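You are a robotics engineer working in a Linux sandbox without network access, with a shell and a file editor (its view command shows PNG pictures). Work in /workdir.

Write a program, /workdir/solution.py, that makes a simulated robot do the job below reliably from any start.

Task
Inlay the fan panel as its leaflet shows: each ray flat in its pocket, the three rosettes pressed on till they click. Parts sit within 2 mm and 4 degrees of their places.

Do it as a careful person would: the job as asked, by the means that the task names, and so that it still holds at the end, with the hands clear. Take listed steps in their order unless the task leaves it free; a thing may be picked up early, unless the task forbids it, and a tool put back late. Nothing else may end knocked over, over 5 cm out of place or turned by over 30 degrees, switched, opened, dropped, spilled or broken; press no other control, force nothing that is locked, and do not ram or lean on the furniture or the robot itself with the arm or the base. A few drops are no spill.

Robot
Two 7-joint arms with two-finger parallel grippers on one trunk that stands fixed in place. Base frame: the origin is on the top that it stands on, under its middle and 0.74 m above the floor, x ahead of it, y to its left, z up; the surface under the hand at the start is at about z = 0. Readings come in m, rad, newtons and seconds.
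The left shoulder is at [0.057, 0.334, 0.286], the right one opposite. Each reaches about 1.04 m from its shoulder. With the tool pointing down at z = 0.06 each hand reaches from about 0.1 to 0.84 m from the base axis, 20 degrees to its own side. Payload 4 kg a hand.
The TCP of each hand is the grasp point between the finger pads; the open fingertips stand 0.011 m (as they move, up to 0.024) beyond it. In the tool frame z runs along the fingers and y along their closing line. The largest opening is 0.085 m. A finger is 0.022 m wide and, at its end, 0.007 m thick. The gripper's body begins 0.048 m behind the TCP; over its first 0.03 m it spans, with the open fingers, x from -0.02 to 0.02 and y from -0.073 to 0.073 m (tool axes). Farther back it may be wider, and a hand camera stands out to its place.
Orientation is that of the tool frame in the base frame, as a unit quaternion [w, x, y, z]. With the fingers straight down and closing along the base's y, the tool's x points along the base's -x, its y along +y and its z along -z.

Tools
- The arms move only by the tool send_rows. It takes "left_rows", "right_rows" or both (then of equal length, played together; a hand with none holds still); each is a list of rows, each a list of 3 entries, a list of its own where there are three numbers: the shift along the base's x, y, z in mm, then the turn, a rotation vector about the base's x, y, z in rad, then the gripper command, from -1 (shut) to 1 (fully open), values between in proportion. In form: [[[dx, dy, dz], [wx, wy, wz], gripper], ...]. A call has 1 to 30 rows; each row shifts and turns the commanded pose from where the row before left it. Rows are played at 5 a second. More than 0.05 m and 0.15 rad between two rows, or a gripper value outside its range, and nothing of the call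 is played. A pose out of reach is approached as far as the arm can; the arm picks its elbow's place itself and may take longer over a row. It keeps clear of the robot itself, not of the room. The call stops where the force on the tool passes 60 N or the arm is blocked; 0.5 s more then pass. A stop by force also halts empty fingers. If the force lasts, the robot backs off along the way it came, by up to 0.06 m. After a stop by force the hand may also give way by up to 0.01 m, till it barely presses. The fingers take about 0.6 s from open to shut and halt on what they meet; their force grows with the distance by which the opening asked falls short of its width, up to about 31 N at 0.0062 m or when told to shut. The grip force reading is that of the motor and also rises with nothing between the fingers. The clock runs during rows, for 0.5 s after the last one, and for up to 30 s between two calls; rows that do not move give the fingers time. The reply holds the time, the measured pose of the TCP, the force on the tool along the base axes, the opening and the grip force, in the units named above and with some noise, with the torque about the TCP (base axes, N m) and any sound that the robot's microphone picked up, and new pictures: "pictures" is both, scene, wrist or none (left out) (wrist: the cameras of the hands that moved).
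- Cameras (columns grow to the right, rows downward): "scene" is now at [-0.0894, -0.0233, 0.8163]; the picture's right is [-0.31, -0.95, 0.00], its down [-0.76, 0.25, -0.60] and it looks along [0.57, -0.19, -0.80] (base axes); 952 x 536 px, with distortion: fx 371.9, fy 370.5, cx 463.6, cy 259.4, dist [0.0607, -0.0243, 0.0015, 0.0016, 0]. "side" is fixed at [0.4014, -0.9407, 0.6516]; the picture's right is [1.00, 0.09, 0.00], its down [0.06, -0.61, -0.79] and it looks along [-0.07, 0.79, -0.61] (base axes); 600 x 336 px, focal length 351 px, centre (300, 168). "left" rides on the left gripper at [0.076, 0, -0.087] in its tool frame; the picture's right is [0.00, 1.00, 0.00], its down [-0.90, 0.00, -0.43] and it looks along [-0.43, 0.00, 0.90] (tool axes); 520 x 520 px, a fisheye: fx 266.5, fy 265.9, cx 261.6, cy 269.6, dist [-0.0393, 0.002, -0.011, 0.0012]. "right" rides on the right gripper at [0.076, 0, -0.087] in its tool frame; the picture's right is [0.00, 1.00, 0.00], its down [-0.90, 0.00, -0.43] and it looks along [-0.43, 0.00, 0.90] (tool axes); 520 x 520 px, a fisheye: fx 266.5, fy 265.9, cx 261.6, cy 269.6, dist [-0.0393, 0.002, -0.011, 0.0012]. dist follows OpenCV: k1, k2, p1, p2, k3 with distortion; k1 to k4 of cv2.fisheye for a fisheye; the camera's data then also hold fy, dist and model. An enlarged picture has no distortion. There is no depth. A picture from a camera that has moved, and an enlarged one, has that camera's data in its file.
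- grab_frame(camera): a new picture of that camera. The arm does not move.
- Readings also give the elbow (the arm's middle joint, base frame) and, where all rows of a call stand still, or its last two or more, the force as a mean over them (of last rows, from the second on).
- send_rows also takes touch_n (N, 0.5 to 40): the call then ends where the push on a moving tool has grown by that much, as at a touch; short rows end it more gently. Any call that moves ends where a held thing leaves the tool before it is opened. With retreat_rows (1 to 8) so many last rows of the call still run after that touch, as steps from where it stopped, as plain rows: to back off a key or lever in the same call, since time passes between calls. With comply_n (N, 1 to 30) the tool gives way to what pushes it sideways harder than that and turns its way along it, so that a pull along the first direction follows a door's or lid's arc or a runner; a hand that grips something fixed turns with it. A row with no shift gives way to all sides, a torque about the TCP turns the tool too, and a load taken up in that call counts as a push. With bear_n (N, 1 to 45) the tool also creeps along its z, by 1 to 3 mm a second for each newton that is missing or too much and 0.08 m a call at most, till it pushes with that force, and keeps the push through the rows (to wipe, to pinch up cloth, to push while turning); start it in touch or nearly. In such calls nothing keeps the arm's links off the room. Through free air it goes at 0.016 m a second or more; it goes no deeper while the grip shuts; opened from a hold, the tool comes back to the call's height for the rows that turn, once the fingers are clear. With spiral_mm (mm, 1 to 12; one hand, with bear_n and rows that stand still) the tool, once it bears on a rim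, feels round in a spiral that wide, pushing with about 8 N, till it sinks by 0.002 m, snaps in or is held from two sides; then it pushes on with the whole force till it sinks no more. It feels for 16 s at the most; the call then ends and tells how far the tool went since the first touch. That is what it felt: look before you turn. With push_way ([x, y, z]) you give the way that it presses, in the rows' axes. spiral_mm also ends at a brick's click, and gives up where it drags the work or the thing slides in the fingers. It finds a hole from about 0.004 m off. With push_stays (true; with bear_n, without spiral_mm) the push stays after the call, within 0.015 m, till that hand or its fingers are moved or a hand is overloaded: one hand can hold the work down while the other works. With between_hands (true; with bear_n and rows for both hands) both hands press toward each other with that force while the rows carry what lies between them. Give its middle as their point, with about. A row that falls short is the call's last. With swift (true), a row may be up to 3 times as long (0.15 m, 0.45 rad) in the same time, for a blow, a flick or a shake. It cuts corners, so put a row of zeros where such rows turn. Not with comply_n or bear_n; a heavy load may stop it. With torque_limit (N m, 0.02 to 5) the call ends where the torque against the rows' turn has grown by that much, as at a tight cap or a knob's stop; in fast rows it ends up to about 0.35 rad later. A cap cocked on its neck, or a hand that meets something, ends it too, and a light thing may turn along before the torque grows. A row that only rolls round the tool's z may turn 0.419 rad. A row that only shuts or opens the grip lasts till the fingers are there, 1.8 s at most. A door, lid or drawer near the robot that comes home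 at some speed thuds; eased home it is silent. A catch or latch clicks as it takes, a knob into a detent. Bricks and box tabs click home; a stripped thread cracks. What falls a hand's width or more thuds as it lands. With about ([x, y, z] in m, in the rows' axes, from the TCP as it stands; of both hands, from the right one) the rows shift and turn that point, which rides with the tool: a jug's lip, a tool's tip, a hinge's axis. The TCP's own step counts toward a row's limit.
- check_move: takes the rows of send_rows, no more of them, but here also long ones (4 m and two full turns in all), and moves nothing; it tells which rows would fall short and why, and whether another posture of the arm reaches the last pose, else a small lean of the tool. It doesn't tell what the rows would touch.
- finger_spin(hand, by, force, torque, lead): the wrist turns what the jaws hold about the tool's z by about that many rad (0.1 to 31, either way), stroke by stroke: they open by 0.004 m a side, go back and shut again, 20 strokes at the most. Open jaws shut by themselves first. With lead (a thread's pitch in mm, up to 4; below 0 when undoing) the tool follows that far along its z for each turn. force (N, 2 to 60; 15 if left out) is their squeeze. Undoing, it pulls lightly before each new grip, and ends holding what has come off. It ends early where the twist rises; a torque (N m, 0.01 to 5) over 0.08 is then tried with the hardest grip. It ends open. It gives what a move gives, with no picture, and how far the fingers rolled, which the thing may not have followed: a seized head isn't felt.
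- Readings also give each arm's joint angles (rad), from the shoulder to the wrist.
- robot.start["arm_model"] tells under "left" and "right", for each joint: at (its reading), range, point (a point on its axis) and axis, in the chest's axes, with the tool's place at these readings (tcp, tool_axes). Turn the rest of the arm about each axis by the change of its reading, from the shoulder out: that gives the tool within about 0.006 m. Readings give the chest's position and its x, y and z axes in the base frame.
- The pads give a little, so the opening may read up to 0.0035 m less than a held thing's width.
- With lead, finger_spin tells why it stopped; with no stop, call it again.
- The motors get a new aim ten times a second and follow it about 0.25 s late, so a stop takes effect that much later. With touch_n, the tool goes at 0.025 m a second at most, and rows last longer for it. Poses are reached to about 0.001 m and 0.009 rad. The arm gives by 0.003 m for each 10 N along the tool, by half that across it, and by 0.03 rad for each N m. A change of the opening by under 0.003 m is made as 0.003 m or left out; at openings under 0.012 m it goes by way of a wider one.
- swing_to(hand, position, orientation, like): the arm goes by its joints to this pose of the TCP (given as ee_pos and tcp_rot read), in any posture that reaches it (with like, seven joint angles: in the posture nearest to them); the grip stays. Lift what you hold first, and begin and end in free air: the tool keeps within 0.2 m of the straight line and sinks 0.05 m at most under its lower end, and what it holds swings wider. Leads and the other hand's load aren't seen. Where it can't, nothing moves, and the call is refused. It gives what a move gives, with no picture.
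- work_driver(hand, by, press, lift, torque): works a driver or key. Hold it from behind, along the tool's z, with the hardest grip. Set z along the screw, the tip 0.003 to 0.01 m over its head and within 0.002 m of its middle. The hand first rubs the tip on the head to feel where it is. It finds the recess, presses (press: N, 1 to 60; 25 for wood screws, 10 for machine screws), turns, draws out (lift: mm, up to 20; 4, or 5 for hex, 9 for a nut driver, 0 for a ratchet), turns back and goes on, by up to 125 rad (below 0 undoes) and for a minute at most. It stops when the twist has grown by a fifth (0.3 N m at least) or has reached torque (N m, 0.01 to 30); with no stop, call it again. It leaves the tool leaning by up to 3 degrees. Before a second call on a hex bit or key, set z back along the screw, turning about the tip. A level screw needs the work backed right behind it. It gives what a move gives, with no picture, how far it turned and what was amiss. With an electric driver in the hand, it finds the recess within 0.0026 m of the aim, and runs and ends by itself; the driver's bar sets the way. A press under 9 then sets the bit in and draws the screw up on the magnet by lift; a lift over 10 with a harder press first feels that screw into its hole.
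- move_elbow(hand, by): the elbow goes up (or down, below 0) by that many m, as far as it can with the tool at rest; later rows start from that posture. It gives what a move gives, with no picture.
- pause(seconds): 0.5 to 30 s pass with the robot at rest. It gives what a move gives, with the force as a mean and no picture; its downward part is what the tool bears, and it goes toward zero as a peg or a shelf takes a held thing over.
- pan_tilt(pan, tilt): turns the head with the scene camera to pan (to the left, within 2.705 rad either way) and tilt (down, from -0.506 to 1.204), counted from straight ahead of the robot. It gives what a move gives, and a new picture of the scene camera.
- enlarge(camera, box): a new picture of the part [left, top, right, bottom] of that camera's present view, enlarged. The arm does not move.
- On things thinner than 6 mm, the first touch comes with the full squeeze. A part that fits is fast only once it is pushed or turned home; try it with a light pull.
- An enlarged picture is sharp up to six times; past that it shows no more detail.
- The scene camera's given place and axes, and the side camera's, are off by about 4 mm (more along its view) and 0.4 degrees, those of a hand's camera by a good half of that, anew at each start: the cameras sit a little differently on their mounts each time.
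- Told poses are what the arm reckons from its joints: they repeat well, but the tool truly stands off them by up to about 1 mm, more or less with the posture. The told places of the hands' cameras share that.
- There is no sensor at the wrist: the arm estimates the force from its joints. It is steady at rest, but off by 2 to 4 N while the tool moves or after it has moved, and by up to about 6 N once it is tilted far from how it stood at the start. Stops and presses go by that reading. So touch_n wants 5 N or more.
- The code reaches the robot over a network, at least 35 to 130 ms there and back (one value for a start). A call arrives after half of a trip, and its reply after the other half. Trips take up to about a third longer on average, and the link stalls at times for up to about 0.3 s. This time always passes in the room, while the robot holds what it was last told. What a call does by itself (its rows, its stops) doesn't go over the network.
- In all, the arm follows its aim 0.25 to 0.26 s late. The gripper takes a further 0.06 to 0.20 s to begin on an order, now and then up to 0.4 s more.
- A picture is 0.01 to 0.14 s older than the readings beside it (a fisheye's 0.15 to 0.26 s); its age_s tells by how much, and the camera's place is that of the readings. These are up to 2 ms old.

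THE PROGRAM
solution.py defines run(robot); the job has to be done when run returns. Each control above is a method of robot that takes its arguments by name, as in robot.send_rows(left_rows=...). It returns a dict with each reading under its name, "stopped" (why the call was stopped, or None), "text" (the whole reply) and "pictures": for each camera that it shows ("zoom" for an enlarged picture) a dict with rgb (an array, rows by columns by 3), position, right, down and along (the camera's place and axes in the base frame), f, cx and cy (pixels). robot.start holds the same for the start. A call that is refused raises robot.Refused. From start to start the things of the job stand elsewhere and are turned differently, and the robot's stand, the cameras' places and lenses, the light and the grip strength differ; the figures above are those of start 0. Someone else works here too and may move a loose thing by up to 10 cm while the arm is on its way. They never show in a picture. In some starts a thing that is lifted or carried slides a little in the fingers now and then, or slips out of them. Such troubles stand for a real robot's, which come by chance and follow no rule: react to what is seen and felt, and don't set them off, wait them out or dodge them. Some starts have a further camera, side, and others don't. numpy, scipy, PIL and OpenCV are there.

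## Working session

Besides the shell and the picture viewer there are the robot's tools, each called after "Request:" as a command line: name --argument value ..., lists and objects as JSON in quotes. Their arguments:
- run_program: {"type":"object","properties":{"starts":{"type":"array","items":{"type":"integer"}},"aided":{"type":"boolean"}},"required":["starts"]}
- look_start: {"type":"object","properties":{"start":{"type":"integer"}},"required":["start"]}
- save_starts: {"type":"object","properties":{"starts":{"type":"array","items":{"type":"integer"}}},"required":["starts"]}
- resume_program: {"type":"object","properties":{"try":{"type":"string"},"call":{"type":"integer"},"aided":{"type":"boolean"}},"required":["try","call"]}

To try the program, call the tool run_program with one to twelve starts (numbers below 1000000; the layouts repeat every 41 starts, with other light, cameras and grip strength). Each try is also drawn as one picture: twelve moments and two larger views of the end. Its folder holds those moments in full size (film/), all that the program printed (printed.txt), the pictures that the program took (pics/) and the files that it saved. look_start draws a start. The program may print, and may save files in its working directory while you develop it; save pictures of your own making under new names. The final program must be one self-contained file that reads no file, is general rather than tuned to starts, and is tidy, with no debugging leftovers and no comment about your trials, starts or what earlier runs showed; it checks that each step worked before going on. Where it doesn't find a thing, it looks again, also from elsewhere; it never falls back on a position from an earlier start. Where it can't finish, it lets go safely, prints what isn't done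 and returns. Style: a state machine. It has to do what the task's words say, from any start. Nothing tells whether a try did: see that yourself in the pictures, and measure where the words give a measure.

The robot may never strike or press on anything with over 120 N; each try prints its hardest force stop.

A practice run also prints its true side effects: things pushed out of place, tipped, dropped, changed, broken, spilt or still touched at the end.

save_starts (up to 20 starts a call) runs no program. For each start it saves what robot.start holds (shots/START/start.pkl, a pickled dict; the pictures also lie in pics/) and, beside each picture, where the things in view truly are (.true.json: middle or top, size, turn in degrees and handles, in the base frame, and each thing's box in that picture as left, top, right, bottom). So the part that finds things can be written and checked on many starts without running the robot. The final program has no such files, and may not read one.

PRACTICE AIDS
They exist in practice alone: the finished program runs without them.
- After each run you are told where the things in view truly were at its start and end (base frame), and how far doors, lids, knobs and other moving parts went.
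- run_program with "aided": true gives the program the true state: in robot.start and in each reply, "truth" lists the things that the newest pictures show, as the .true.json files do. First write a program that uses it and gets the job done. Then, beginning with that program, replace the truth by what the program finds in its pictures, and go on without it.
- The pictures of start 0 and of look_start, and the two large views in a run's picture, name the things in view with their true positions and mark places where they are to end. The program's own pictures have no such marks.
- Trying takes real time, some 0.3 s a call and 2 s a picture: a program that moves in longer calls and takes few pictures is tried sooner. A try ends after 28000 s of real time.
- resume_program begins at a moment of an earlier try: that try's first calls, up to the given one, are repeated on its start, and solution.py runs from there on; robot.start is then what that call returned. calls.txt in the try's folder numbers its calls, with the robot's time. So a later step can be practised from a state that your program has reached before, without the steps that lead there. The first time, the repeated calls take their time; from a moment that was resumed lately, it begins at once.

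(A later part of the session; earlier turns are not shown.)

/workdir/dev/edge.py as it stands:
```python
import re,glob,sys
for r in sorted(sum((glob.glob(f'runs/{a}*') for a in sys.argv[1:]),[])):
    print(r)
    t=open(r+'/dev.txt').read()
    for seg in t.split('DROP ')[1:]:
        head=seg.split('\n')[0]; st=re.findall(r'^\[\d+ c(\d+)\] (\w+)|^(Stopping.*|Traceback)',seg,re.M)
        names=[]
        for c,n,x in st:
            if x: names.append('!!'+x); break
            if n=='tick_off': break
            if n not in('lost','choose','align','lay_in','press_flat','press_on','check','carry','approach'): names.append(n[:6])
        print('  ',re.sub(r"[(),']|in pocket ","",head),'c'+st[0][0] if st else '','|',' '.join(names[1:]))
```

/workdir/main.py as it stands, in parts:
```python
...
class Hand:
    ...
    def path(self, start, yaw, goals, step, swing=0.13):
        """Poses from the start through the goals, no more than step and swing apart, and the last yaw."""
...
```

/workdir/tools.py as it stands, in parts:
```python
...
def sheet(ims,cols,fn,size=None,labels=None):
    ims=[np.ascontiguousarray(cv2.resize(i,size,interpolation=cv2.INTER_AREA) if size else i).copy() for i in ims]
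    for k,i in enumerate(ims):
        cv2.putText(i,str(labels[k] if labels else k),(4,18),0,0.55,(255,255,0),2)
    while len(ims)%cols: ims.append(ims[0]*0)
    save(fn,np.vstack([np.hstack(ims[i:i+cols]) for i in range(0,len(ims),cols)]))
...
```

Request:
run_program --starts '[158,159,160,161]' --aided true

```text
start 158: the program ran to its end; ended at 2019 s after 1000 calls; force stops 0; side effects: none; picture: runs/058_start158/film.png
truly, at the start (base frame, m): fan panel middle [0.356, -0.046, 0.021], turned -91.0 degrees; walnut ray middle [0.35, 0.238, 0.021], turned -89.0 degrees; lime ray middle [0.245, -0.333, 0.021], turned 90.0 degrees; cherry ray middle [0.23, 0.236, 0.021], turned -89.0 degrees; lime ray middle [0.41, 0.239, 0.021], turned 91.0 degrees; walnut ray middle [0.385, -0.333, 0.021], turned 90.0 degrees; lime ray middle [0.517, -0.403, 0.021], turned 152.0 degrees; cherry ray middle [0.315, -0.333, 0.021], turned -90.0 degrees; lime ray middle [0.29, 0.236, 0.021], turned 91.0 degrees; walnut ray middle [0.482, 0.279, 0.021], turned 90.0 degrees; large rosette middle [0.364, -0.497, 0.02], turned 173.0 degrees; small rosette middle [0.247, 0.356, 0.02], turned -89.0 degrees; small rosette middle [0.337, 0.358, 0.02], turned -89.0 degrees; fan panel leaflet middle [0.629, 0.005, 0.133], turned -91.0 degrees; duster middle [0.557, 0.492, 0.018], its own corners [[0.616, 0.549, 0.003], [0.659, 0.472, 0.007], [0.42, 0.44, 0.001], [0.587, 0.565, 0.009]], 31% lying open; ray board middle [0.349, 0.283, 0.005], turned -89.0 degrees
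truly, at the end (base frame, m): fan panel middle [0.356, -0.046, 0.021], turned -91.0 degrees; walnut ray middle [0.31, -0.143, 0.032], turned -81.0 degrees; lime ray middle [0.389, -0.013, 0.032], turned 19.0 degrees; cherry ray middle [0.37, -0.11, 0.032], turned -41.0 degrees; lime ray middle [0.347, 0.04, 0.032], turned 59.0 degrees; walnut ray middle [0.314, 0.053, 0.032], turned 79.0 degrees; lime ray middle [0.388, -0.081, 0.032], turned -21.0 degrees; cherry ray middle [0.373, 0.018, 0.032], turned 39.0 degrees; lime ray middle [0.343, -0.132, 0.032], turned -61.0 degrees; walnut ray middle [0.395, -0.047, 0.032], turned -1.0 degrees; large rosette middle [0.333, -0.229, 0.033], turned 179.0 degrees; small rosette middle [0.265, -0.202, 0.039], turned -46.0 degrees; small rosette middle [0.271, 0.114, 0.039], turned -46.0 degrees; orange t-shirt middle [0.291, 0.527, 0.043], its own corners (two of the hem, then the upper outer ends) [[0.3, 0.433, 0.004], [0.274, 0.537, 0.002], [0.419, 0.447, 0.011], [0.225, 0.462, 0.001]], the middle of its top edge [0.324, 0.637, 0.004], 12% lying open; duster middle [0.557, 0.492, 0.018], its own corners [[0.616, 0.549, 0.003], [0.659, 0.472, 0.007], [0.42, 0.44, 0.001], [0.587, 0.565, 0.009]], 31% lying open; rosette board middle [0.355, -0.387, 0.005], turned -90.0 degrees
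Stopping (skipped): the large rosette won't go home

start 159: the program ran to its end; ended at 1424 s after 832 calls; force stops 0; side effects: none; picture: runs/058_start159/film.png
truly, at the start (base frame, m): fan panel middle [0.321, -0.049, 0.021], turned -89.0 degrees; walnut ray middle [0.355, 0.24, 0.021], turned -90.0 degrees; lime ray middle [0.245, -0.333, 0.021], turned 90.0 degrees; cherry ray middle [0.235, 0.24, 0.021], turned -90.0 degrees; lime ray middle [0.415, 0.24, 0.021], turned 90.0 degrees; walnut ray middle [0.385, -0.333, 0.021], turned 90.0 degrees; lime ray middle [0.502, -0.33, 0.021], turned 150.0 degrees; cherry ray middle [0.315, -0.333, 0.021], turned -90.0 degrees; lime ray middle [0.295, 0.24, 0.021], turned 90.0 degrees; walnut ray middle [0.481, 0.211, 0.021], turned 94.0 degrees; large rosette middle [0.29, -0.498, 0.02], turned 179.0 degrees; small rosette middle [0.413, 0.357, 0.02], turned 53.0 degrees; small rosette middle [0.301, 0.343, 0.02], turned -115.0 degrees; ray board middle [0.355, 0.285, 0.005], turned -90.0 degrees; fan panel leaflet middle [0.622, -0.048, 0.133], turned -90.0 degrees; orange t-shirt middle [0.291, 0.527, 0.043], its own corners (two of the hem, then the upper outer ends) [[0.3, 0.433, 0.004], [0.274, 0.537, 0.002], [0.419, 0.447, 0.011], [0.225, 0.462, 0.001]], the middle of its top edge [0.324, 0.637, 0.004], 12% lying open
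truly, at the end (base frame, m): fan panel middle [0.321, -0.049, 0.021], turned -89.0 degrees; walnut ray middle [0.279, -0.148, 0.032], turned -79.0 degrees; lime ray middle [0.354, -0.082, 0.032], turned -19.0 degrees; cherry ray middle [0.336, 0.016, 0.032], turned 41.0 degrees; lime ray middle [0.308, 0.038, 0.032], turned 61.0 degrees; walnut ray middle [0.36, -0.048, 0.032], turned 1.0 degrees; lime ray middle [0.312, -0.135, 0.032], turned -59.0 degrees; cherry ray middle [0.338, -0.112, 0.032], turned -39.0 degrees; lime ray middle [0.353, -0.014, 0.032], turned 21.0 degrees; walnut ray middle [0.275, 0.048, 0.032], turned 81.0 degrees; large rosette middle [0.26, -0.05, 0.043], turned -179.0 degrees; small rosette middle [0.236, -0.208, 0.039], turned -89.0 degrees; small rosette middle [0.23, 0.108, 0.039], turned -89.0 degrees; orange t-shirt middle [0.291, 0.527, 0.043], its own corners (two of the hem, then the upper outer ends) [[0.3, 0.433, 0.004], [0.274, 0.537, 0.002], [0.419, 0.447, 0.011], [0.225, 0.462, 0.001]], the middle of its top edge [0.324, 0.637, 0.004], 12% lying open; duster middle [0.557, 0.492, 0.018], its own corners [[0.616, 0.549, 0.003], [0.659, 0.472, 0.007], [0.42, 0.44, 0.001], [0.588, 0.565, 0.009]], 31% lying open; rosette board middle [0.355, -0.385, 0.005], turned -90.0 degrees

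start 160: the program ran to its end; ended at 2010 s after 1107 calls; force stops 0; side effects: none; picture: runs/058_start160/film.png
truly, at the start (base frame, m): fan panel middle [0.323, -0.042, 0.021], turned -87.0 degrees; walnut ray middle [0.355, 0.24, 0.021], turned -90.0 degrees; lime ray middle [0.241, -0.323, 0.021], turned 90.0 degrees; cherry ray middle [0.235, 0.24, 0.021], turned -90.0 degrees; lime ray middle [0.415, 0.24, 0.021], turned 90.0 degrees; walnut ray middle [0.381, -0.322, 0.021], turned 90.0 degrees; lime ray middle [0.495, -0.414, 0.021], turned 135.0 degrees; cherry ray middle [0.311, -0.322, 0.021], turned -90.0 degrees; lime ray middle [0.295, 0.24, 0.021], turned 90.0 degrees; walnut ray middle [0.487, 0.294, 0.021], turned 82.0 degrees; large rosette middle [0.354, -0.476, 0.02], turned 68.0 degrees; small rosette middle [0.286, 0.369, 0.02], turned 73.0 degrees; small rosette middle [0.373, 0.343, 0.02], turned 12.0 degrees; fan panel leaflet middle [0.62, -0.05, 0.133], turned -90.0 degrees; ray board middle [0.355, 0.285, 0.005], turned -90.0 degrees; duster middle [0.557, 0.492, 0.018], its own corners [[0.616, 0.549, 0.003], [0.659, 0.472, 0.007], [0.42, 0.44, 0.001], [0.587, 0.565, 0.009]], 31% lying open
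truly, at the end (base frame, m): fan panel middle [0.323, -0.042, 0.021], turned -87.0 degrees; walnut ray middle [0.361, -0.041, 0.032], turned 3.0 degrees; lime ray middle [0.343, -0.332, 0.021], turned -76.0 degrees; cherry ray middle [0.341, -0.106, 0.032], turned -37.0 degrees; lime ray middle [0.307, 0.043, 0.032], turned 63.0 degrees; walnut ray middle [0.284, -0.143, 0.032], turned -77.0 degrees; lime ray middle [0.357, -0.075, 0.032], turned -17.0 degrees; cherry ray middle [0.382, -0.322, 0.021], turned -65.0 degrees; lime ray middle [0.354, -0.006, 0.032], turned 23.0 degrees; walnut ray middle [0.274, 0.054, 0.032], turned 83.0 degrees; large rosette middle [0.262, -0.045, 0.043], turned 93.0 degrees; small rosette middle [0.227, 0.111, 0.039], turned 48.0 degrees; small rosette middle [0.243, -0.205, 0.039], turned -132.0 degrees; orange t-shirt middle [0.286, 0.518, 0.038], its own corners (two of the hem, then the upper outer ends) [[0.301, 0.433, 0.004], [0.273, 0.537, 0.002], [0.42, 0.447, 0.012], [0.225, 0.462, 0.001]], the middle of its top edge [0.324, 0.637, 0.004], 13% lying open; duster middle [0.557, 0.492, 0.018], its own corners [[0.616, 0.549, 0.003], [0.659, 0.472, 0.007], [0.419, 0.441, 0.001], [0.587, 0.565, 0.009]], 31% lying open; rosette board middle [0.351, -0.374, 0.005], turned -90.0 degrees
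Stopping (skipped): the cherry ray in pocket 7 won't go home
Stopping (skipped): the lime ray in pocket 2 won't go home

start 161: the program ran to its end; ended at 1890 s after 1018 calls; force stops 0; side effects: none; picture: runs/058_start161/film.png
truly, at the start (base frame, m): fan panel middle [0.255, 0.058, 0.021], turned -88.0 degrees; walnut ray middle [0.305, 0.34, 0.021], turned -90.0 degrees; lime ray middle [0.195, -0.233, 0.021], turned 90.0 degrees; cherry ray middle [0.185, 0.34, 0.021], turned -90.0 degrees; lime ray middle [0.365, 0.34, 0.021], turned 90.0 degrees; walnut ray middle [0.335, -0.233, 0.021], turned 90.0 degrees; lime ray middle [0.466, -0.31, 0.02], turned 61.0 degrees; cherry ray middle [0.265, -0.233, 0.021], turned -90.0 degrees; lime ray middle [0.245, 0.34, 0.021], turned 90.0 degrees; walnut ray middle [0.425, 0.34, 0.021], turned -90.0 degrees; large rosette middle [0.223, -0.372, 0.02], turned 70.0 degrees; small rosette middle [0.205, 0.46, 0.02], turned -90.0 degrees; small rosette middle [0.295, 0.445, 0.02], turned -10.0 degrees; fan panel leaflet middle [0.573, 0.119, 0.133], turned -90.0 degrees; duster middle [0.507, 0.592, 0.018], its own corners [[0.566, 0.649, 0.003], [0.609, 0.572, 0.007], [0.37, 0.54, 0.001], [0.538, 0.665, 0.009]], 31% lying open; orange t-shirt middle [0.241, 0.627, 0.043], its own corners (two of the hem, then the upper outer ends) [[0.25, 0.533, 0.004], [0.224, 0.637, 0.002], [0.369, 0.547, 0.011], [0.175, 0.562, 0.001]], the middle of its top edge [0.274, 0.737, 0.004], 12% lying open
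truly, at the end (base frame, m): fan panel middle [0.254, 0.058, 0.021], turned -88.0 degrees; walnut ray middle [0.214, -0.041, 0.032], turned -78.0 degrees; lime ray middle [0.24, 0.144, 0.032], turned 62.0 degrees; cherry ray middle [0.254, 0.257, 0.032], turned -117.0 degrees; lime ray middle [0.288, 0.025, 0.032], turned -18.0 degrees; walnut ray middle [0.207, 0.155, 0.032], turned 82.0 degrees; lime ray middle [0.246, -0.029, 0.032], turned -58.0 degrees; cherry ray middle [0.267, 0.123, 0.032], turned 42.0 degrees; lime ray middle [0.317, 0.225, 0.02], turned 42.0 degrees; walnut ray middle [0.292, 0.06, 0.032], turned 2.0 degrees; large rosette middle [0.193, 0.056, 0.043], turned 122.0 degrees; small rosette middle [0.172, -0.102, 0.039], turned -88.0 degrees; small rosette middle [0.289, 0.232, 0.012], turned 98.0 degrees; ray board middle [0.305, 0.385, 0.005], turned -90.0 degrees; orange t-shirt middle [0.241, 0.627, 0.043], its own corners (two of the hem, then the upper outer ends) [[0.25, 0.533, 0.004], [0.224, 0.637, 0.002], [0.369, 0.547, 0.011], [0.175, 0.562, 0.001]], the middle of its top edge [0.274, 0.737, 0.004], 12% lying open; rosette board middle [0.305, -0.285, 0.005], turned -90.0 degrees
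Stopping (skipped): the cherry ray in pocket 3 won't go home
Stopping (skipped): the lime ray in pocket 6 won't go home
Stopping (skipped): no part for the left small rosette is in sight and in reach
Traceback (most recent call last):
  File "solution.py", line 1691, in _probe
    try: state=state()
               ~~~~~^^
  File "solution.py", line 1629, in g
    return f(s,*a,**k)
  File "solution.py", line 1260, in survey
    raise Stuck(f"no part for the {self.wanted()[0].name} is in sight and in reach")
<run_path>.Stuck: no part for the left small rosette is in sight and in reach

During handling of the above exception, another exception occurred:

Traceback (most recent call last):
  File "solution.py", line 1661, in run
    if _probe: _probe(job)
               ~~~~~~^^^^^
  File "solution.py", line 1696, in _probe
    if job.plan.part in job.loose and 'go home' in str(e): job.loose.remove(job.plan.part)
       ^^^^^^^^^^^^^
AttributeError: 'NoneType' object has no attribute 'part'
```

```bash
cd /workdir; python3 dev/edge.py 058
```

```text
runs/058_start158
   walnut ray 9 at 15 lands 19 [0.379 0.132 0.034] 74.0 13 c46 | grasp
   walnut ray 5 at 9 lands 21 [0.413 0.114 0.029] 34.0 146 c67 | rescue look_a grasp
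   walnut ray 1 at 2 lands 42 [0.387 -0.242 0.012] -175.0 136 c112 | rescue look_a grasp
   cherry ray 7 at 2 lands 24 [0.324 -0.241 0.02] -19.0 169 c232 | look_a grasp tip look_a grasp tip look_a rescue look_a grasp
   cherry ray 3 at 14 lands 13 [0.375 -0.214 0.036] -70.0 15 c331 | look_a grasp
   lime ray 8 at 29 lands 27 [0.373 0.142 0.033] 87.0 13 c434 | grasp
   lime ray 2 at 8 lands 62 [0.464 -0.211 0.012] -149.0 180 c475 | grasp tip look_a grasp
   lime ray 4 at 21 lands 30 [0.315 0.165 0.032] 63.0 12 c514 | grasp
   lime ray 6 at -5 lands 12 [0.335 0.139 0.032] 5.0 35 c535 | look_a look_a look_a look_a grasp
   large rosette at 8 lands 12 [0.325 -0.229 0.034] 179.0 32 c785 | look_a look_a look_a look_a look_a look_a look_a look_a look_a look_a look_a !!Stopping (skipped): the large rosette won't go home
   left small rosette at 24 lands 24 [0.267 0.165 0.02] -44.0 0 c877 | grasp
   right small rosette at 18 lands 17 [0.247 0.157 0.03] -50.0 33 c916 | look_a survey look_a survey grasp
runs/058_start159
   walnut ray 9 at 31 lands 30 [0.376 0.121 0.032] 92.0 12 c45 | grasp
   walnut ray 1 at -6 lands 59 [0.384 -0.249 0.012] -173.0 180 c92 | grasp tip look_a grasp
   walnut ray 5 at 16 lands 80 [0.427 -0.247 0.016] -145.0 140 c192 | rescue look_a grasp
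   cherry ray 3 at 22 lands 28 [0.326 -0.244 0.033] -74.0 12 c253 | grasp
   cherry ray 7 at -6 lands 25 [0.333 0.137 0.019] 177.0 51 c301 | rescue look_a grasp
   lime ray 8 at 30 lands 35 [0.307 0.156 0.031] 96.0 11 c371 | grasp
   lime ray 6 at 17 lands 24 [0.314 0.143 0.033] 82.0 12 c416 | grasp
   lime ray 2 at 9 lands 45 [0.415 -0.208 0.012] -133.0 180 c462 | grasp tip look_a grasp tip look_a rescue look_a grasp
   lime ray 4 at 28 lands 19 [0.282 -0.245 0.012] 6.0 0 c570 | rescue look_a grasp
   large rosette at 19 lands 21 [0.292 -0.245 0.033] -179.0 16 c630 | grasp
   left small rosette at 7 lands 27 [0.275 0.154 0.011] -112.0 132 c671 | grasp
   right small rosette at -4 lands 103 [0.491 0.108 0.011] -10.0 0 c803 | grasp
runs/058_start160
   walnut ray 9 at 30 lands 39 [0.364 0.142 0.036] 74.0 45 c45 | look_a look_a rescue look_a grasp
   walnut ray 5 at -4 lands 19 [0.372 0.113 0.031] 4.0 28 c104 | look_a look_a look_a look_a look_a grasp
   walnut ray 1 at 17 lands 28 [0.371 0.125 0.012] -22.0 0 c200 | rescue look_a grasp
   cherry ray 3 at 24 lands 34 [0.367 -0.228 0.024] -66.0 176 c316 | grasp look_a grasp tip look_a look_a look_a look_a grasp
   lime ray 8 at 9 lands 27 [0.308 0.153 0.032] 107.0 12 c520 | grasp retry
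   lime ray 6 at -3 lands 9 [0.318 0.129 0.039] 82.0 20 c572 | grasp
   lime ray 2 at -5 lands 45 [0.429 -0.189 0.012] -116.0 180 c618 | grasp tip look_a grasp tip look_a grasp tip look_a grasp tip look_a grasp tip look_a grasp !!Stopping (skipped): the lime ray in pocket 2 won't go home
   lime ray 4 at 8 lands 23 [0.306 -0.239 0.017] 13.0 12 c757 | rescue look_a grasp tip look_a rescue look_a grasp
   large rosette at -7 lands 6 [0.304 -0.221 0.039] 57.0 40 c869 | survey rescue look_a grasp
   left small rosette at 10 lands 20 [0.258 0.155 0.016] -14.0 114 c957 | grasp
   right small rosette at 12 lands 117 [0.34 0.235 0.021] 2.0 132 c1054 | look_a rescue look_a grasp
runs/058_start161
   walnut ray 1 at 25 lands 102 [0.422 0.213 0.012] -38.0 0 c46 | grasp
   walnut ray 5 at 8 lands 43 [0.38 0.168 0.012] -104.0 136 c64 | rescue look_a grasp tip look_a grasp tip look_a rescue look_a grasp
   walnut ray 9 at 17 lands 38 [0.334 -0.104 0.012] 63.0 0 c210 | rescue look_a grasp
   cherry ray 7 at 3 lands 24 [0.224 -0.141 0.02] -21.0 167 c273 | grasp tip look_a grasp tip look_a grasp tip look_a grasp tip look_a rescue look_a grasp
   cherry ray 3 at -6 lands 17 [0.238 0.244 0.041] -94.0 24 c428 | look_a look_a look_a look_a look_a look_a look_a look_a look_a look_a !!Stopping (skipped): the cherry ray in pocket 3 won't go home
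   lime ray 4 at 27 lands 33 [0.334 0.21 0.029] 46.0 17 c554 | grasp
   lime ray 2 at 30 lands 32 [0.328 -0.102 0.012] -131.0 0 c597 | grasp
   lime ray 8 at 23 lands 29 [0.211 -0.153 0.033] 84.0 13 c648 | grasp
   lime ray 6 at 30 lands 32 [0.316 0.223 0.02] 46.0 168 c688 | grasp tip look_a grasp tip look_a grasp tip look_a grasp tip look_a grasp tip look_a grasp !!Stopping (skipped): the lime ray in pocket 6 won't go home
   large rosette at 30 lands 29 [0.208 -0.155 0.031] 65.0 14 c855 | grasp
   right small rosette at 25 lands 24 [0.289 0.232 0.012] 98.0 132 c900 | grasp
```

```bash
cd /workdir; awk '/DROP large/{f=1} f{print; n++} n>48{exit}' runs/058_start158/dev.txt | cut -c1-200; echo ======; awk '/DROP cherry ray in pocket 3/{f=1} f{print; n++} n>48{exit}' runs/058_start161/dev.txt | cut -c1-200
```

```text
DROP large rosette at 8 ('lands 12', [0.325, -0.229, 0.034], 179.0, 32)
[1416 c785] lost 
[1416 c785] look_around 
    #465 parts [('cl', 324, -227, 0.9)]
[1418 c787] choose 
[1418 c788] approach right large rosette cost 0 from [ 324. -227.   27.] lean 34
    #466 large rosette sup 0.11 moved [-0.3, -3.3, 0.3, 0.2, -0.0, 2.0] at [ 320.  -222.4   -0.4] yaw -94.9 tilt 0.2 w 47.9
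    #467 large rosette sup 0.49 moved [-2.3, -0.1, -0.8, 0.1, 0.3, 0.3] at [ 324.8 -225.3   28.9] yaw -97.2 tilt 149.2 w 47.9
    #468 large rosette sup 0.18 moved [-5.9, -5.1, 9.0, -12.3, 1.9, -13.6] at [ 319.  -216.6    8.3] yaw -110.7 tilt 12.5 w 47.9
    #469 large rosette sup 0.17 moved [-5.9, 10.3, -3.4, 14.2, 1.2, 1.5] at [ 319.4 -216.7   30.7] yaw -98.0 tilt 169.1 w 47.9
    #470 large rosette sup 0.18 moved [-4.7, -0.2, -7.3, 16.1, 1.8, -0.4] at [ 323.9 -218.2   30.8] yaw -9.0 tilt 164.2 w 47.9
    #471 large rosette sup 0.13 moved [2.9, -1.5, -4.6, 17.9, 6.1, -0.5] at [ 322.7 -215.1   26.2] yaw 82.6 tilt 154.3 w 47.9
    #472 large rosette sup 0.13 moved [-0.6, 4.9, -2.5, -4.8, 3.5, 10.9] at [ 322.  -215.1   23.9] yaw 164.0 tilt 160.6 w 47.9
    #473 large rosette sup 0.16 moved [-1.0, -2.9, 1.1, -17.7, -11.2, 0.8] at [ 323.3 -222.    23.5] yaw -94.5 tilt 166.8 w 47.9
    #474 large rosette sup 0.18 moved [2.2, 3.9, 4.2, 4.4, -13.0, -0.4] at [ 324.  -228.    18.6] yaw -4.9 tilt 157.6 w 47.9
    #475 large rosette sup 0.39 moved [-7.6, 5.8, 1.3, 12.5, 1.4, 5.1] at [ 328.  -233.3   18.9] yaw 77.3 tilt 150.5 w 47.9
    #476 large rosette sup 0.37 moved [1.8, 2.3, -2.5, -13.3, -2.8, -5.5] at [ 324.6 -224.2   26.3] yaw 179.7 tilt 145.4 w 47.9
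[1428 c791] look_around 
    #477 parts [('cl', 324, -226, 0.89)]
[1445 c793] choose 
[1445 c794] approach right large rosette cost 40 from [ 324. -226.   27.] lean 34
    #478 large rosette sup 0.13 moved [-1.3, 1.1, -0.3, 0.0, 0.1, -1.3] at [ 323.5 -220.8   -1.5] yaw -64.1 tilt 0.1 w 47.9
    #479 large rosette sup 0.64 moved [-1.5, 0.6, -2.7, -0.1, 0.1, -0.3] at [ 323.4 -226.7   29.7] yaw -62.5 tilt 149.0 w 47.9
    #480 large rosette sup 0.16 moved [-1.2, -1.1, 3.6, 5.3, 0.9, -5.7] at [ 321.5 -221.9    2.4] yaw -68.5 tilt 5.4 w 47.9
    #481 large rosette sup 0.12 moved [-1.3, 2.5, -3.1, 21.1, -13.3, 2.3] at [ 324.4 -220.3   26.7] yaw -68.4 tilt 167.0 w 47.9
    #482 large rosette sup 0.11 moved [-0.9, -0.6, -7.5, 29.7, 11.2, 6.6] at [ 324.  -216.2   29.3] yaw 18.5 tilt 168.0 w 47.9
    #483 large rosette sup 0.10 moved [-0.8, 0.2, -0.8, 4.4, 23.5, 0.1] at [ 321.9 -219.8   23.9] yaw 116.2 tilt 175.5 w 47.9
    #484 large rosette sup 0.16 moved [-1.0, -2.8, -0.3, -20.7, 8.6, 10.0] at [ 321.7 -223.4   23.8] yaw -161.1 tilt 168.7 w 47.9
    #485 large rosette sup 0.15 moved [3.7, 4.9, 4.3, -4.4, 1.2, 12.0] at [ 319.5 -228.4   16.8] yaw -74.4 tilt 159.5 w 47.9
    #486 large rosette sup 0.25 moved [-7.2, 13.9, 5.5, 14.0, -3.1, -2.9] at [ 323.2 -237.6   11.1] yaw 28.4 tilt 145.5 w 47.9
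    #487 large rosette sup 0.28 moved [-21.1, -8.2, 8.7, -9.6, 2.8, -3.0] at [ 324.2 -242.8    6. ] yaw 120.8 tilt 150.5 w 47.9
    #488 large rosette sup 0.18 moved [-2.5, 4.3, -6.8, -6.2, -7.7, -11.0] at [ 329.3 -219.4   29.1] yaw -142.6 tilt 153.4 w 47.9
[1454 c797] look_around 
    #489 parts [('cl', 324, -226, 0.9)]
[1472 c799] choose 
[1479 c802] approach left large rosette cost 40 from [ 324. -226.   27.] lean 34
    #490 large rosette sup 0.15 moved [-2.0, -5.8, 0.5, -0.0, 0.0, -3.8] at [ 317.1 -219.5   -0.7] yaw -100.6 tilt 0.0 w 48.8
    #491 large rosette sup 0.53 moved [-3.0, -1.9, -0.9, -0.4, 0.3, 0.4] at [ 325.9 -224.    28.6] yaw -97.2 tilt 148.9 w 48.8
    #492 large rosette sup 0.18 moved [-8.7, -8.2, 9.5, 4.3, 7.0, 1.7] at [ 315.5 -212.6    8.3] yaw -94.9 tilt 8.2 w 48.8
    #493 large rosette sup 0.19 moved [1.8, -7.8, 1.5, -14.0, -6.9, -0.1] at [ 331.9 -225.1   18.1] yaw -100.4 tilt 140.5 w 48.8
    #494 large rosette sup 0.15 moved [-11.7, -7.2, -10.4, 3.9, -0.7, 1.0] at [ 318.  -208.7   33.2] yaw -10.9 tilt 157.1 w 48.8
    #495 large rosette sup 0.13 moved [4.1, -7.6, -15.4, 19.1, 10.2, -1.2] at [ 316.6 -207.9   35. ] yaw 82.6 tilt 156.2 w 48.8
    #496 large rosette sup 0.15 moved [1.0, -0.3, -10.7, -37.0, 8.3, -7.8] at [ 316.7 -216.3   31.9] yaw -176.3 tilt 160.7 w 48.8
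    #497 large rosette sup 0.15 moved [-5.2, -0.6, -10.4, -16.8, -20.6, -8.3] at [ 316.1 -216.1   32.4] yaw -82.6 tilt 160.2 w 48.8
    #498 large rosette sup 0.20 moved [5.7, 5.1, 3.2, 15.3, -2.5, 3.1] at [ 326.1 -229.1   19.6] yaw -11.4 tilt 143.6 w 48.8
    #499 large rosette sup 0.35 moved [-12.6, 9.9, 6.4, 14.5, 0.0, 6.2] at [ 331.  -235.2   11.7] yaw 76.5 tilt 150.6 w 48.8
    #500 large rosette sup 0.37 moved [-0.1, 2.9, -2.4, -13.9, -2.1, -5.4] at [ 325.7 -222.8   25.4] yaw -180.0 tilt 144.5 w 48.8
[1485 c804] look_around 
    #501 parts [('cl', 325, -225, 0.89)]
======
DROP cherry ray in pocket 3 at -6 ('lands 17', [0.238, 0.244, 0.041], -94.0, 24)
[781 c428] lost 
[781 c428] look_around 
    #191 parts [('lr', 362, 340, 0.75), ('lr', 244, 342, 0.87), ('cr', 236, 244, 0.73), ('ws', 293, 447, 0.94), ('ws', 203, 461, 0.94)]
[783 c430] choose 
[783 c431] approach right cherry ray in pocket 3 cost 41 from [236. 244.  40.] lean 37
        truth-est [6.2 1.2 7.8] yaw -94.0 tilt 24
    #192 ray sup 0.23 moved [0.3, -1.0, 6.3, -0.0, -0.0, -2.6] at [231.8 242.8  21.7] yaw -96.3 tilt 0.0 w 37.6
    #193 ray sup 0.58 moved [4.0, -13.4, 4.8, -15.8, -4.7, 1.0] at [245.7 237.7  30.7] yaw -97.2 tilt 137.8 w 37.6
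        truth-est [ 4.1  0.6 11.5] yaw -94.0 tilt 24
    #194 ray sup 0.27 moved [-0.8, -1.1, 2.8, -10.9, 1.5, -2.4] at [231.7 243.9  18.2] yaw -96.2 tilt 11.0 w 37.6
        truth-est [ 2.   2.  13.8] yaw -94.0 tilt 24
    #195 ray sup 0.64 moved [0.2, -7.0, -2.1, -3.1, 3.4, 13.2] at [244.5 242.   35. ] yaw -100.6 tilt 132.4 w 37.6
        truth-est [-0.7  5.5  7.9] yaw -94.0 tilt 24
    #196 ray sup 0.60 moved [4.4, 2.1, 2.4, 36.2, -0.9, -2.4] at [227.4 239.   35.1] yaw -91.9 tilt 99.8 w 37.6
    #197 ray sup 0.24 moved [3.1, -4.2, 0.6, 0.0, -0.1, -1.4] at [228.4 240.2  16.1] yaw -95.1 tilt 0.1 w 37.6
        truth-est [11.2 -2.7  4.2] yaw -94.0 tilt 24
    #198 ray sup 0.37 moved [-3.9, 6.9, -4.4, -0.6, 5.5, 12.2] at [232.3 248.8  46.7] yaw -102.5 tilt 149.2 w 37.6
    #199 ray sup 0.28 moved [3.2, -5.8, 4.5, 6.9, -9.8, -8.3] at [226.8 240.2  19.9] yaw -102.6 tilt 12.0 w 37.6
        truth-est [ 4.2  1.6 14.3] yaw -94.0 tilt 24
    #200 ray sup 0.36 moved [-0.6, -2.2, 0.2, 14.2, 5.3, 3.8] at [239.6 243.2  36.6] yaw -93.5 tilt 149.6 w 37.6
        truth-est [ 5.5 10.5  8.1] yaw -94.0 tilt 24
    #201 ray sup 0.34 moved [15.1, -5.5, -0.8, -26.6, -32.0, -5.3] at [229.9 228.   42.7] yaw -71.9 tilt 148.2 w 37.6
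[793 c435] look_around 
    #202 parts [('lr', 364, 341, 0.62), ('lr', 243, 341, 0.88), ('cr', 237, 243, 0.82), ('cr', 235, 246, 0.67), ('ws', 294, 447, 0.92), ('ws', 203, 461, 0.91)]
[799 c437] choose 
[799 c440] approach right cherry ray in pocket 3 cost 50 from [237. 243.  41.] lean 37
    #203 ray sup 0.24 moved [-0.9, 4.1, -7.3, 0.0, 0.0, -6.6] at [236.9 243.3   9.9] yaw -100.1 tilt 0.0 w 38.4
    #204 ray sup 0.66 moved [10.3, -23.0, 16.2, -5.2, -15.4, -14.1] at [248.  229.3  17.3] yaw -89.5 tilt 143.9 w 38.4
    #205 ray sup 0.29 moved [0.6, 2.0, -6.3, -7.5, 5.5, -4.1] at [234.8 241.9  10.8] yaw -98.0 tilt 9.3 w 38.4
    #206 ray sup 0.66 moved [0.5, -14.1, 2.6, -4.6, 2.7, 12.4] at [246.4 241.3  28.3] yaw -100.2 tilt 131.1 w 38.4
        truth-est [-0.9  2.6  7.1] yaw -94.0 tilt 24
    #207 ray sup 0.57 moved [-0.1, 0.6, 1.9, 23.4, 6.4, -7.8] at [228.4 243.   38.2] yaw -94.4 tilt 112.2 w 38.4
    #208 ray sup 0.29 moved [-0.8, 8.9, -14.7, -0.0, 0.0, 8.0] at [249.5 240.6  -8.6] yaw -92.2 tilt 0.0 w 38.4
    #209 ray sup 0.50 moved [-2.2, -8.1, 3.1, 3.9, 1.8, 4.8] at [249.6 241.4  20. ] yaw -102.3 tilt 134.2 w 38.4
    #210 ray sup 0.30 moved [2.1, 7.7, -12.8, 0.2, -1.7, 7.1] at [247.9 238.   -6.7] yaw -93.1 tilt 1.8 w 38.4
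    #211 ray sup 0.48 moved [-1.5, -8.8, 4.0, 0.1, 9.8, 12.6] at [249.6 241.3  20. ] yaw -102.6 tilt 134.2 w 38.4
    #212 ray sup 0.37 moved [1.5, -7.1, 3.3, -39.1, -8.5, -4.8] at [242.4 239.5  31.5] yaw -92.5 tilt 172.4 w 38.4
[809 c444] look_around 
    #213 parts [('lr', 364, 343, 0.74), ('lr', 244, 342, 0.88), ('cr', 237, 243, 0.78), ('cr', 236, 249, 0.69), ('ws', 294, 447, 0.96), ('ws', 204, 462, 0.9)]
[816 c446] choose 
[816 c447] approach right cherry ray in pocket 3 cost 55 from [237. 243.  41.] lean 37
    #214 ray sup 0.21 moved [-0.5, 3.3, -6.2, -0.0, 0.0, -5.9] at [236.5 243.3  10.8] yaw -99.4 tilt 0.0 w 38.4
    #215 ray sup 0.64 moved [10.1, -21.6, 14.7, -7.4, -11.5, -9.6] at [248.1 230.4  18.9] yaw -91.5 tilt 143.4 w 38.4
    #216 ray sup 0.30 moved [0.9, 1.2, -5.1, -8.8, 7.9, -1.4] at [234.3 242.   12. ] yaw -95.6 tilt 11.9 w 38.4
    #217 ray sup 0.67 moved [1.2, -13.4, 2.4, -4.3, 2.9, 12.9] at [246.4 241.   28.8] yaw -100.4 tilt 131.4 w 38.4
        truth-est [ 7.1 -4.9 -8.6] yaw -94.0 tilt 24
    #218 ray sup 0.81 moved [-7.6, -0.1, -12.5, 46.5, 20.1, -20.3] at [219.7 251.5  48.9] yaw -104.9 tilt 86.3 w 38.4
    #219 ray sup 0.19 moved [-0.2, 2.7, -7.7, 0.0, -0.1, -1.6] at [229.8 249.2  11.5] yaw -106.5 tilt 0.1 w 38.4
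```

```bash
cd /workdir; python3 - <<'E'
import sys,glob; sys.path.insert(0,'.')
from tools import *
L=[('158',465),('158',467),('158',479),('161',191),('161',195),('161',200)]
ims=[cv2.imread(glob.glob(f'runs/058_start{s}/fit_{n:03d}_*')[0])[...,::-1] for s,n in L]
sheet(ims,3,'v.png',(520,520),['']*6)
E
```

```text
(no output)
```

View /workdir/v.png

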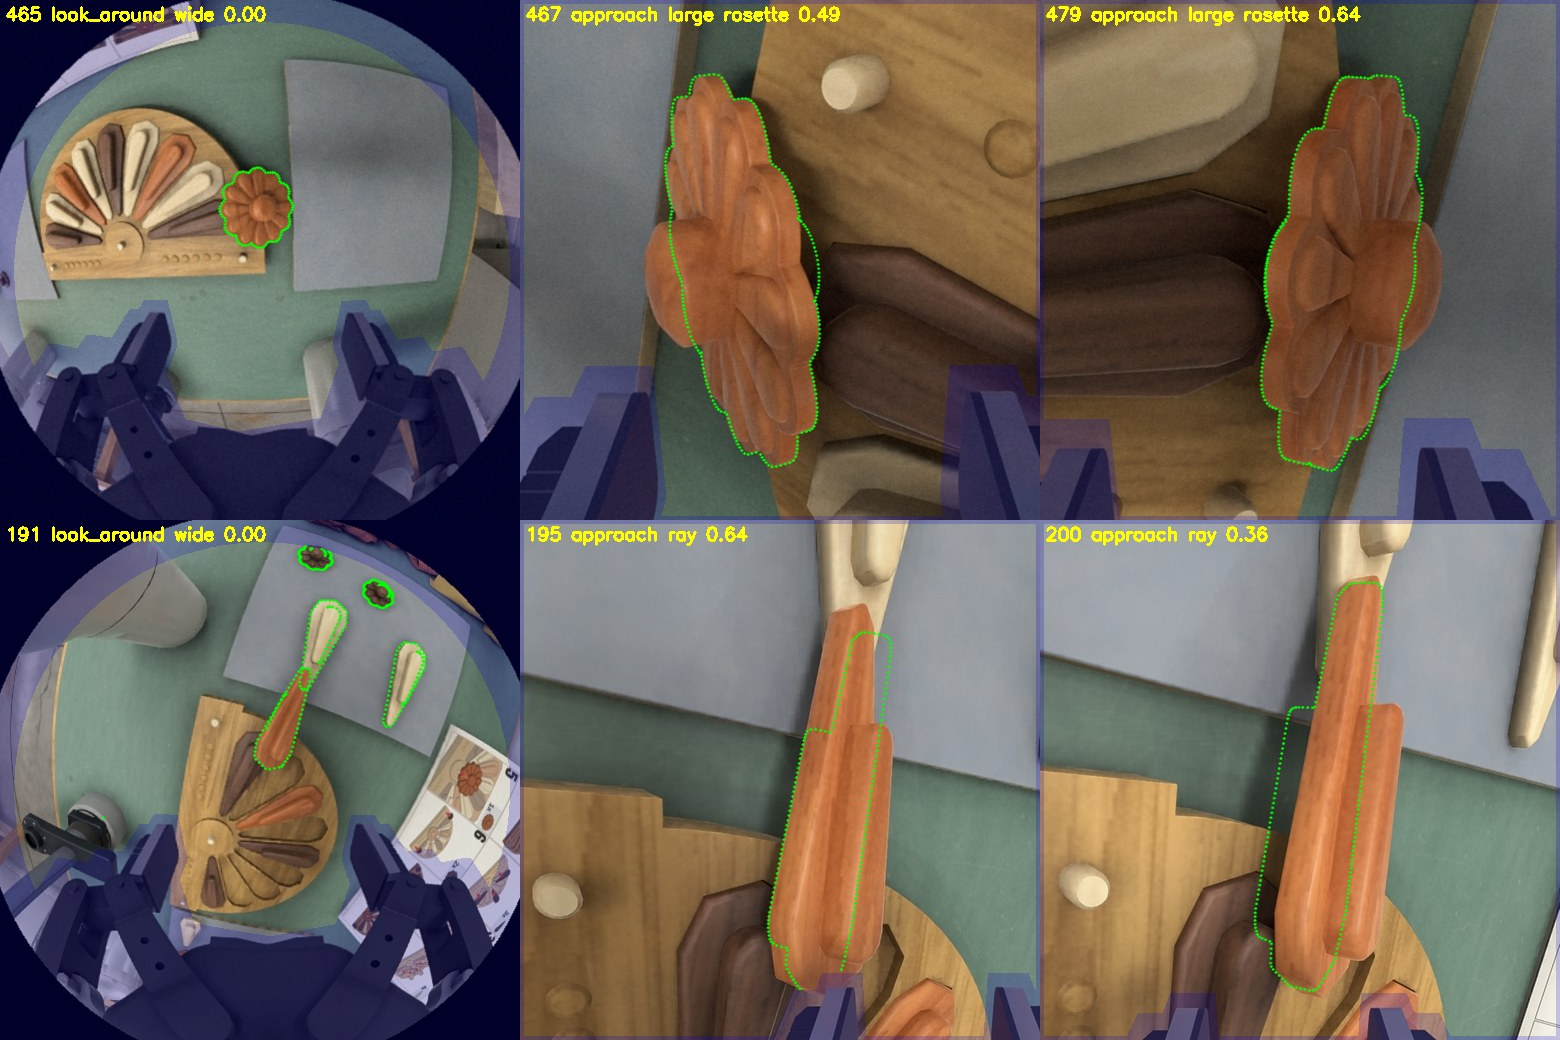

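```bash
cd /workdir; awk '/DROP lime ray in pocket 2/{f=1} f{print; n++} n>75{exit}' runs/058_start160/dev.txt | cut -c1-210 | sed 's/the force on the tool changed by as much as was asked; the commanded pose now//' | grep -v "truth-est\|tone"; echo ======; awk '/DROP lime ray in pocket 6/{f=1} f{print; n++} n>90{exit}' runs/058_start161/dev.txt | cut -c1-210| sed 's/the force on the tool changed by as much as was asked; the commanded pose now//' | grep -v "truth-est\|tone"
```

```text
DROP lime ray in pocket 2 at -5 ('lands 45', [0.429, -0.189, 0.012], -116.0, 180)
[1143 c618] lost 
[1143 c618] look_around 
    #357 parts [('lr', 429, -190, 0.94), ('lr', 238, -321, 0.83), ('lr', 429, -190, 0.94)]
[1145 c620] choose 
[1145 c621] approach right lime ray in pocket 2 cost 23 from [ 429. -190.   10.] lean 0
    #358 ray sup 0.98 moved [-0.9, -0.1, 3.3, -0.0, -0.0, 0.1] at [ 429.1 -189.    13.2] yaw -116.2 tilt 0.0 w 38.5
    #359 ray sup 0.97 moved [-0.2, 0.2, 0.5, -0.1, 0.2, -0.1] at [ 429.4 -188.9   13.8] yaw -116.3 tilt 0.2 w 38.5
[1150 c626] grasp 
    send r {'touch_n': 8} -> None [ 421.5 -205.    50.5] F [ 2.8  1.2 -2.2] {}
[1158 c631] approach right lime ray in pocket 2 cost 23 from [ 429. -189.   14.] lean 0
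    #360 ray sup 0.98 moved [0.0, -0.0, -0.1, 0.0, -0.0, 0.1] at [ 429.3 -188.9   13.5] yaw -116.2 tilt 0.0 w 38.1
    #361 ray sup 0.96 moved [0.0, -0.1, -0.2, 0.0, -0.0, -0.0] at [ 429.2 -188.9   13.3] yaw -116.2 tilt 0.0 w 38.1
[1161 c636] tip 
    send r {'touch_n': 10} -> None [ 451.3 -220.3   38.5] F [ 1.6 -1.  -4.6] {}
[1168 c639] look_around 
    #362 parts [('lr', 427, -188, 0.94), ('lr', 240, -322, 0.86)]
[1170 c641] choose 
[1170 c642] approach right lime ray in pocket 2 cost 28 from [ 427. -188.   12.] lean 0
    #363 ray sup 0.97 moved [-0.8, 0.3, 1.2, -0.0, -0.0, 0.1] at [ 427.7 -187.8   12.7] yaw -116.5 tilt 0.0 w 38.1
    #364 ray sup 0.97 moved [-0.1, 0.0, -0.1, -0.0, 0.0, 0.0] at [ 427.8 -187.7   12.6] yaw -116.5 tilt 0.0 w 38.1
[1179 c647] grasp 
    send r {'touch_n': 8} -> None [ 419.6 -203.9   49.3] F [ 3.3  1.  -0.6] {}
[1187 c652] approach right lime ray in pocket 2 cost 28 from [ 428. -188.   13.] lean 0
    #365 ray sup 0.97 moved [0.2, -0.0, -0.1, -0.0, -0.0, 0.0] at [ 427.7 -187.9   12.4] yaw -116.5 tilt 0.0 w 38.1
    #366 ray sup 0.97 moved [-0.0, 0.0, -0.0, -0.0, 0.0, -0.0] at [ 427.7 -187.9   12.4] yaw -116.5 tilt 0.0 w 38.1
[1190 c657] tip 
    send r {'touch_n': 10} -> None [ 390.5 -189.2   38.3] F [ 3.   2.2 -3.2] {}
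[1196 c660] look_around 
    #367 parts [('lr', 429, -188, 0.97), ('lr', 244, -322, 0.71)]
[1198 c662] choose 
[1205 c665] approach left lime ray in pocket 2 cost 31 from [ 429. -188.   11.] lean 0
    #368 ray sup 0.97 moved [1.9, -0.8, 0.7, -0.0, -0.0, 0.2] at [ 427.8 -189.6   11.9] yaw -116.1 tilt 0.0 w 38.1
    #369 ray sup 0.68 moved [-0.2, 0.1, -0.2, -0.0, 0.1, -0.0] at [ 428.  -189.4   11.7] yaw -116.1 tilt 0.1 w 38.1
    #370 ray sup 0.91 moved [-0.1, -0.2, 0.8, -3.4, 0.7, -0.1] at [ 427.7 -189.4   12.7] yaw -116.1 tilt 3.5 w 38.1
    #371 ray sup 0.94 moved [-0.0, -3.6, 10.7, 40.1, -0.4, -0.2] at [ 428.3 -189.9   24.6] yaw -116.1 tilt 176.1 w 38.1
    #372 ray sup 0.59 moved [-0.3, 5.9, 11.8, -25.3, -1.8, 1.3] at [ 426.7 -188.8   22.1] yaw -116.2 tilt 161.2 w 38.1
[1212 c670] grasp 
    send l {'touch_n': 8} -> None [ 421.5 -207.5   48.9] F [-3.2  1.3  4.1] {}
[1225 c675] approach left lime ray in pocket 2 cost 31 from [ 428. -189.   13.] lean 3
    #373 ray sup 0.97 moved [0.4, -0.0, 1.5, -0.0, -0.0, 0.0] at [ 427.9 -190.    12.5] yaw -116.1 tilt 0.0 w 38.1
    #374 ray sup 0.97 moved [0.0, -0.3, 0.4, 0.0, -0.0, 0.3] at [ 427.6 -189.9   12.9] yaw -115.8 tilt 0.1 w 38.1
[1228 c680] tip 
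    send l {'touch_n': 10} -> None [ 390.2 -192.3   39.1] F [-1.7  0.8  2.3] {}
[1234 c683] look_around 
    #375 parts [('lr', 430, -190, 0.97), ('lr', 245, -325, 0.73)]
[1236 c685] choose 
[1244 c688] approach right lime ray in pocket 2 cost 34 from [ 430. -190.   11.] lean 0
    #376 ray sup 0.98 moved [-0.4, -0.4, 2.3, -0.0, -0.0, -0.1] at [ 430.1 -189.3   13.5] yaw -115.6 tilt 0.0 w 38.5
    #377 ray sup 0.98 moved [-0.1, -0.1, -0.3, -0.0, -0.1, -0.0] at [ 430.1 -189.2   13.2] yaw -115.6 tilt 0.1 w 38.5
[1252 c693] grasp 
    send r {'touch_n': 8} -> None [ 422.5 -205.8   49.6] F [ 1.5  1.  -1.9] {}
======
DROP lime ray in pocket 6 at 30 ('lands 32', [0.316, 0.223, 0.02], 46.0, 168)
[1306 c688] lost 
[1306 c688] look_around 
    #381 parts [('lr', 317, 224, 0.94), ('ws', 293, 446, 0.97)]
[1308 c690] choose 
[1316 c693] approach left lime ray in pocket 6 cost 1 from [317. 224.   9.] lean 6
    #382 ray sup 0.77 moved [-3.9, -1.7, 12.0, 0.2, 0.0, 3.3] at [315.9 220.7  14. ] yaw 50.2 tilt 0.2 w 37.6
    #383 ray sup 0.92 moved [-2.9, 0.3, 11.5, -2.5, 4.0, 0.1] at [315.4 223.1  20.4] yaw 46.8 tilt 10.8 w 37.6
    #384 ray sup 0.83 moved [-1.4, 4.0, -1.1, 8.9, -8.3, -6.7] at [314.1 225.9  28.5] yaw 46.7 tilt 143.5 w 37.6
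    #385 ray sup 0.92 moved [-0.4, -9.6, -0.6, -47.9, -10.2, 4.0] at [316.3 225.2  32. ] yaw 46.6 tilt 168.6 w 37.6
    #386 ray sup 0.21 moved [-3.3, 0.2, 5.2, -0.0, 0.0, -0.4] at [313.6 222.2  14.7] yaw 46.4 tilt 0.0 w 37.6
    #387 ray sup 0.93 moved [-0.3, 0.2, 1.1, -1.3, 1.2, -0.3] at [315.1 223.2  21.5] yaw 46.4 tilt 12.4 w 37.6
    #388 ray sup 0.58 moved [0.5, 2.6, 0.4, 18.6, -11.7, -6.5] at [314.  227.   33.8] yaw 45.4 tilt 151.5 w 37.6
    #389 ray sup 0.85 moved [0.7, -5.0, 2.9, -42.6, -10.4, 4.9] at [316.3 225.2  33.7] yaw 46.2 tilt 168.8 w 37.6
    #390 ray sup 0.79 moved [-3.9, -2.3, 5.5, 0.1, 0.0, 4.5] at [314.6 220.4  14.9] yaw 50.8 tilt 0.1 w 37.6
    #391 ray sup 0.96 moved [-0.4, 0.3, -2.0, 1.7, -1.7, 0.5] at [314.5 222.8  19.6] yaw 47.0 tilt 10.2 w 37.6
    #392 ray sup 0.87 moved [-0.7, -0.8, 4.2, 5.4, -8.6, -7.7] at [313.1 226.3  28.6] yaw 46.5 tilt 140.0 w 37.6
    #393 ray sup 0.97 moved [-0.3, -3.2, 4.4, -47.2, -9.8, 3.0] at [315.5 224.6  31.3] yaw 46.9 tilt 169.6 w 37.6
    #394 ray sup 0.26 moved [-2.9, -2.0, 5.9, 0.1, 0.0, 3.7] at [314.6 220.5  15.2] yaw 50.8 tilt 0.1 w 37.6
    #395 ray sup 0.84 moved [0.7, -0.0, -0.3, 3.1, 0.1, -0.4] at [315.  223.3  19.3] yaw 46.6 tilt 9.9 w 37.6
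    #396 ray sup 0.53 moved [1.2, 0.6, 3.3, 13.4, -7.4, -6.4] at [314.  226.7  30.2] yaw 47.6 tilt 148.1 w 37.6
    #397 ray sup 0.82 moved [1.5, -2.8, 4.1, -43.6, -9.1, 4.1] at [316.5 224.8  31.2] yaw 46.6 tilt 170.2 w 37.6
[1333 c703] grasp 
    send l {'touch_n': 8} -> None [331.6 241.   51.7] F [-0.7 -0.5 -0.4] {}
[1348 c708] approach left lime ray in pocket 6 cost 6 from [315. 223.  19.] lean 10
    #398 ray sup 0.79 moved [-3.1, 3.7, 5.2, 0.0, 0.1, 2.3] at [311.1 224.5  14. ] yaw 48.9 tilt 0.1 w 38.1
    #399 ray sup 0.92 moved [-0.6, 5.1, 0.1, -2.5, -0.2, -0.3] at [310.9 226.3  19.5] yaw 46.3 tilt 9.9 w 38.1
    #400 ray sup 0.85 moved [1.4, -1.6, -3.2, 17.2, -14.8, -7.7] at [310.6 231.2  32.8] yaw 44.3 tilt 148.7 w 38.1
    #401 ray sup 0.87 moved [2.8, -12.5, 5.4, -48.5, -16.3, 8.6] at [312.4 231.3  36.4] yaw 43.9 tilt 161.5 w 38.1
    #402 ray sup 0.24 moved [-2.0, -1.3, 6.0, 0.0, 0.0, 2.6] at [311.1 225.1  15.3] yaw 49.0 tilt 0.0 w 38.1
    #403 ray sup 0.89 moved [0.5, 0.1, 0.9, -0.7, 0.5, -0.3] at [311.3 226.9  20.3] yaw 46.0 tilt 10.6 w 38.1
    #404 ray sup 0.61 moved [0.4, 1.8, 1.7, 18.5, -6.4, -5.1] at [309.8 229.8  32.1] yaw 46.9 tilt 153.4 w 38.1
    #405 ray sup 0.85 moved [2.5, -4.7, 3.2, -42.3, -11.2, 5.8] at [313.1 229.4  33.1] yaw 45.4 tilt 167.6 w 38.1
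[1353 c713] tip 
    send l {'touch_n': 10} -> None [302.7 268.6  39.6] F [-0.4  0.9 -0.5] {}
[1363 c716] look_around 
    #406 parts [('lr', 316, 226, 0.92), ('ws', 203, 460, 0.96)]
[1365 c718] choose 
[1365 c719] approach left lime ray in pocket 6 cost 6 from [316. 226.   8.] lean 7
    #407 ray sup 0.51 moved [-3.2, 1.8, 8.4, -0.0, 0.1, -1.8] at [312.9 225.2  10.5] yaw 39.4 tilt 0.1 w 38.4
    #408 ray sup 0.83 moved [-4.5, 0.3, 11.3, -3.2, 6.9, 0.4] at [313.4 223.3  20. ] yaw 41.9 tilt 12.4 w 38.4
    #409 ray sup 0.73 moved [-3.8, 1.0, -1.7, 28.8, -5.6, -1.5] at [309.9 227.8  26.8] yaw 39.8 tilt 163.7 w 38.4
    #410 ray sup 0.66 moved [-4.2, -4.9, 8.5, -33.8, -2.6, 6.4] at [310.6 226.3  22.2] yaw 36.8 tilt 168.8 w 38.4
    #411 ray sup 0.56 moved [0.3, 1.5, 7.0, 0.0, 0.0, -3.8] at [314.  225.6  13.9] yaw 38.1 tilt 0.0 w 38.4
    #412 ray sup 0.92 moved [1.0, -1.4, 2.4, -4.6, -1.6, -0.3] at [315.4 223.2  22.1] yaw 41.6 tilt 11.4 w 38.4
    #413 ray sup 0.67 moved [0.8, 6.0, -1.0, 24.7, -6.1, -3.7] at [314.1 226.1  34.7] yaw 41.8 tilt 159.6 w 38.4
    #414 ray sup 0.77 moved [1.6, -5.1, 0.9, -40.2, -10.6, 5.2] at [316.6 224.6  32.6] yaw 41.4 tilt 167.9 w 38.4
    #415 ray sup 0.54 moved [-1.4, 4.0, 3.1, -0.2, 0.0, -5.5] at [312.5 226.6  13.7] yaw 36.1 tilt 0.2 w 38.4
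    #416 ray sup 0.95 moved [-0.6, 0.3, -0.1, -1.1, 0.4, -0.0] at [314.8 223.   22.2] yaw 41.5 tilt 12.2 w 38.4
    #417 ray sup 0.84 moved [-4.0, -3.8, 4.4, 29.6, -6.7, -3.0] at [309.9 225.6  27.7] yaw 40.9 tilt 163.9 w 38.4
    #418 ray sup 0.76 moved [-4.8, -1.2, 12.7, -47.4, -11.0, 4.0] at [309.7 224.6  25.2] yaw 41.6 tilt 168.1 w 38.4
```

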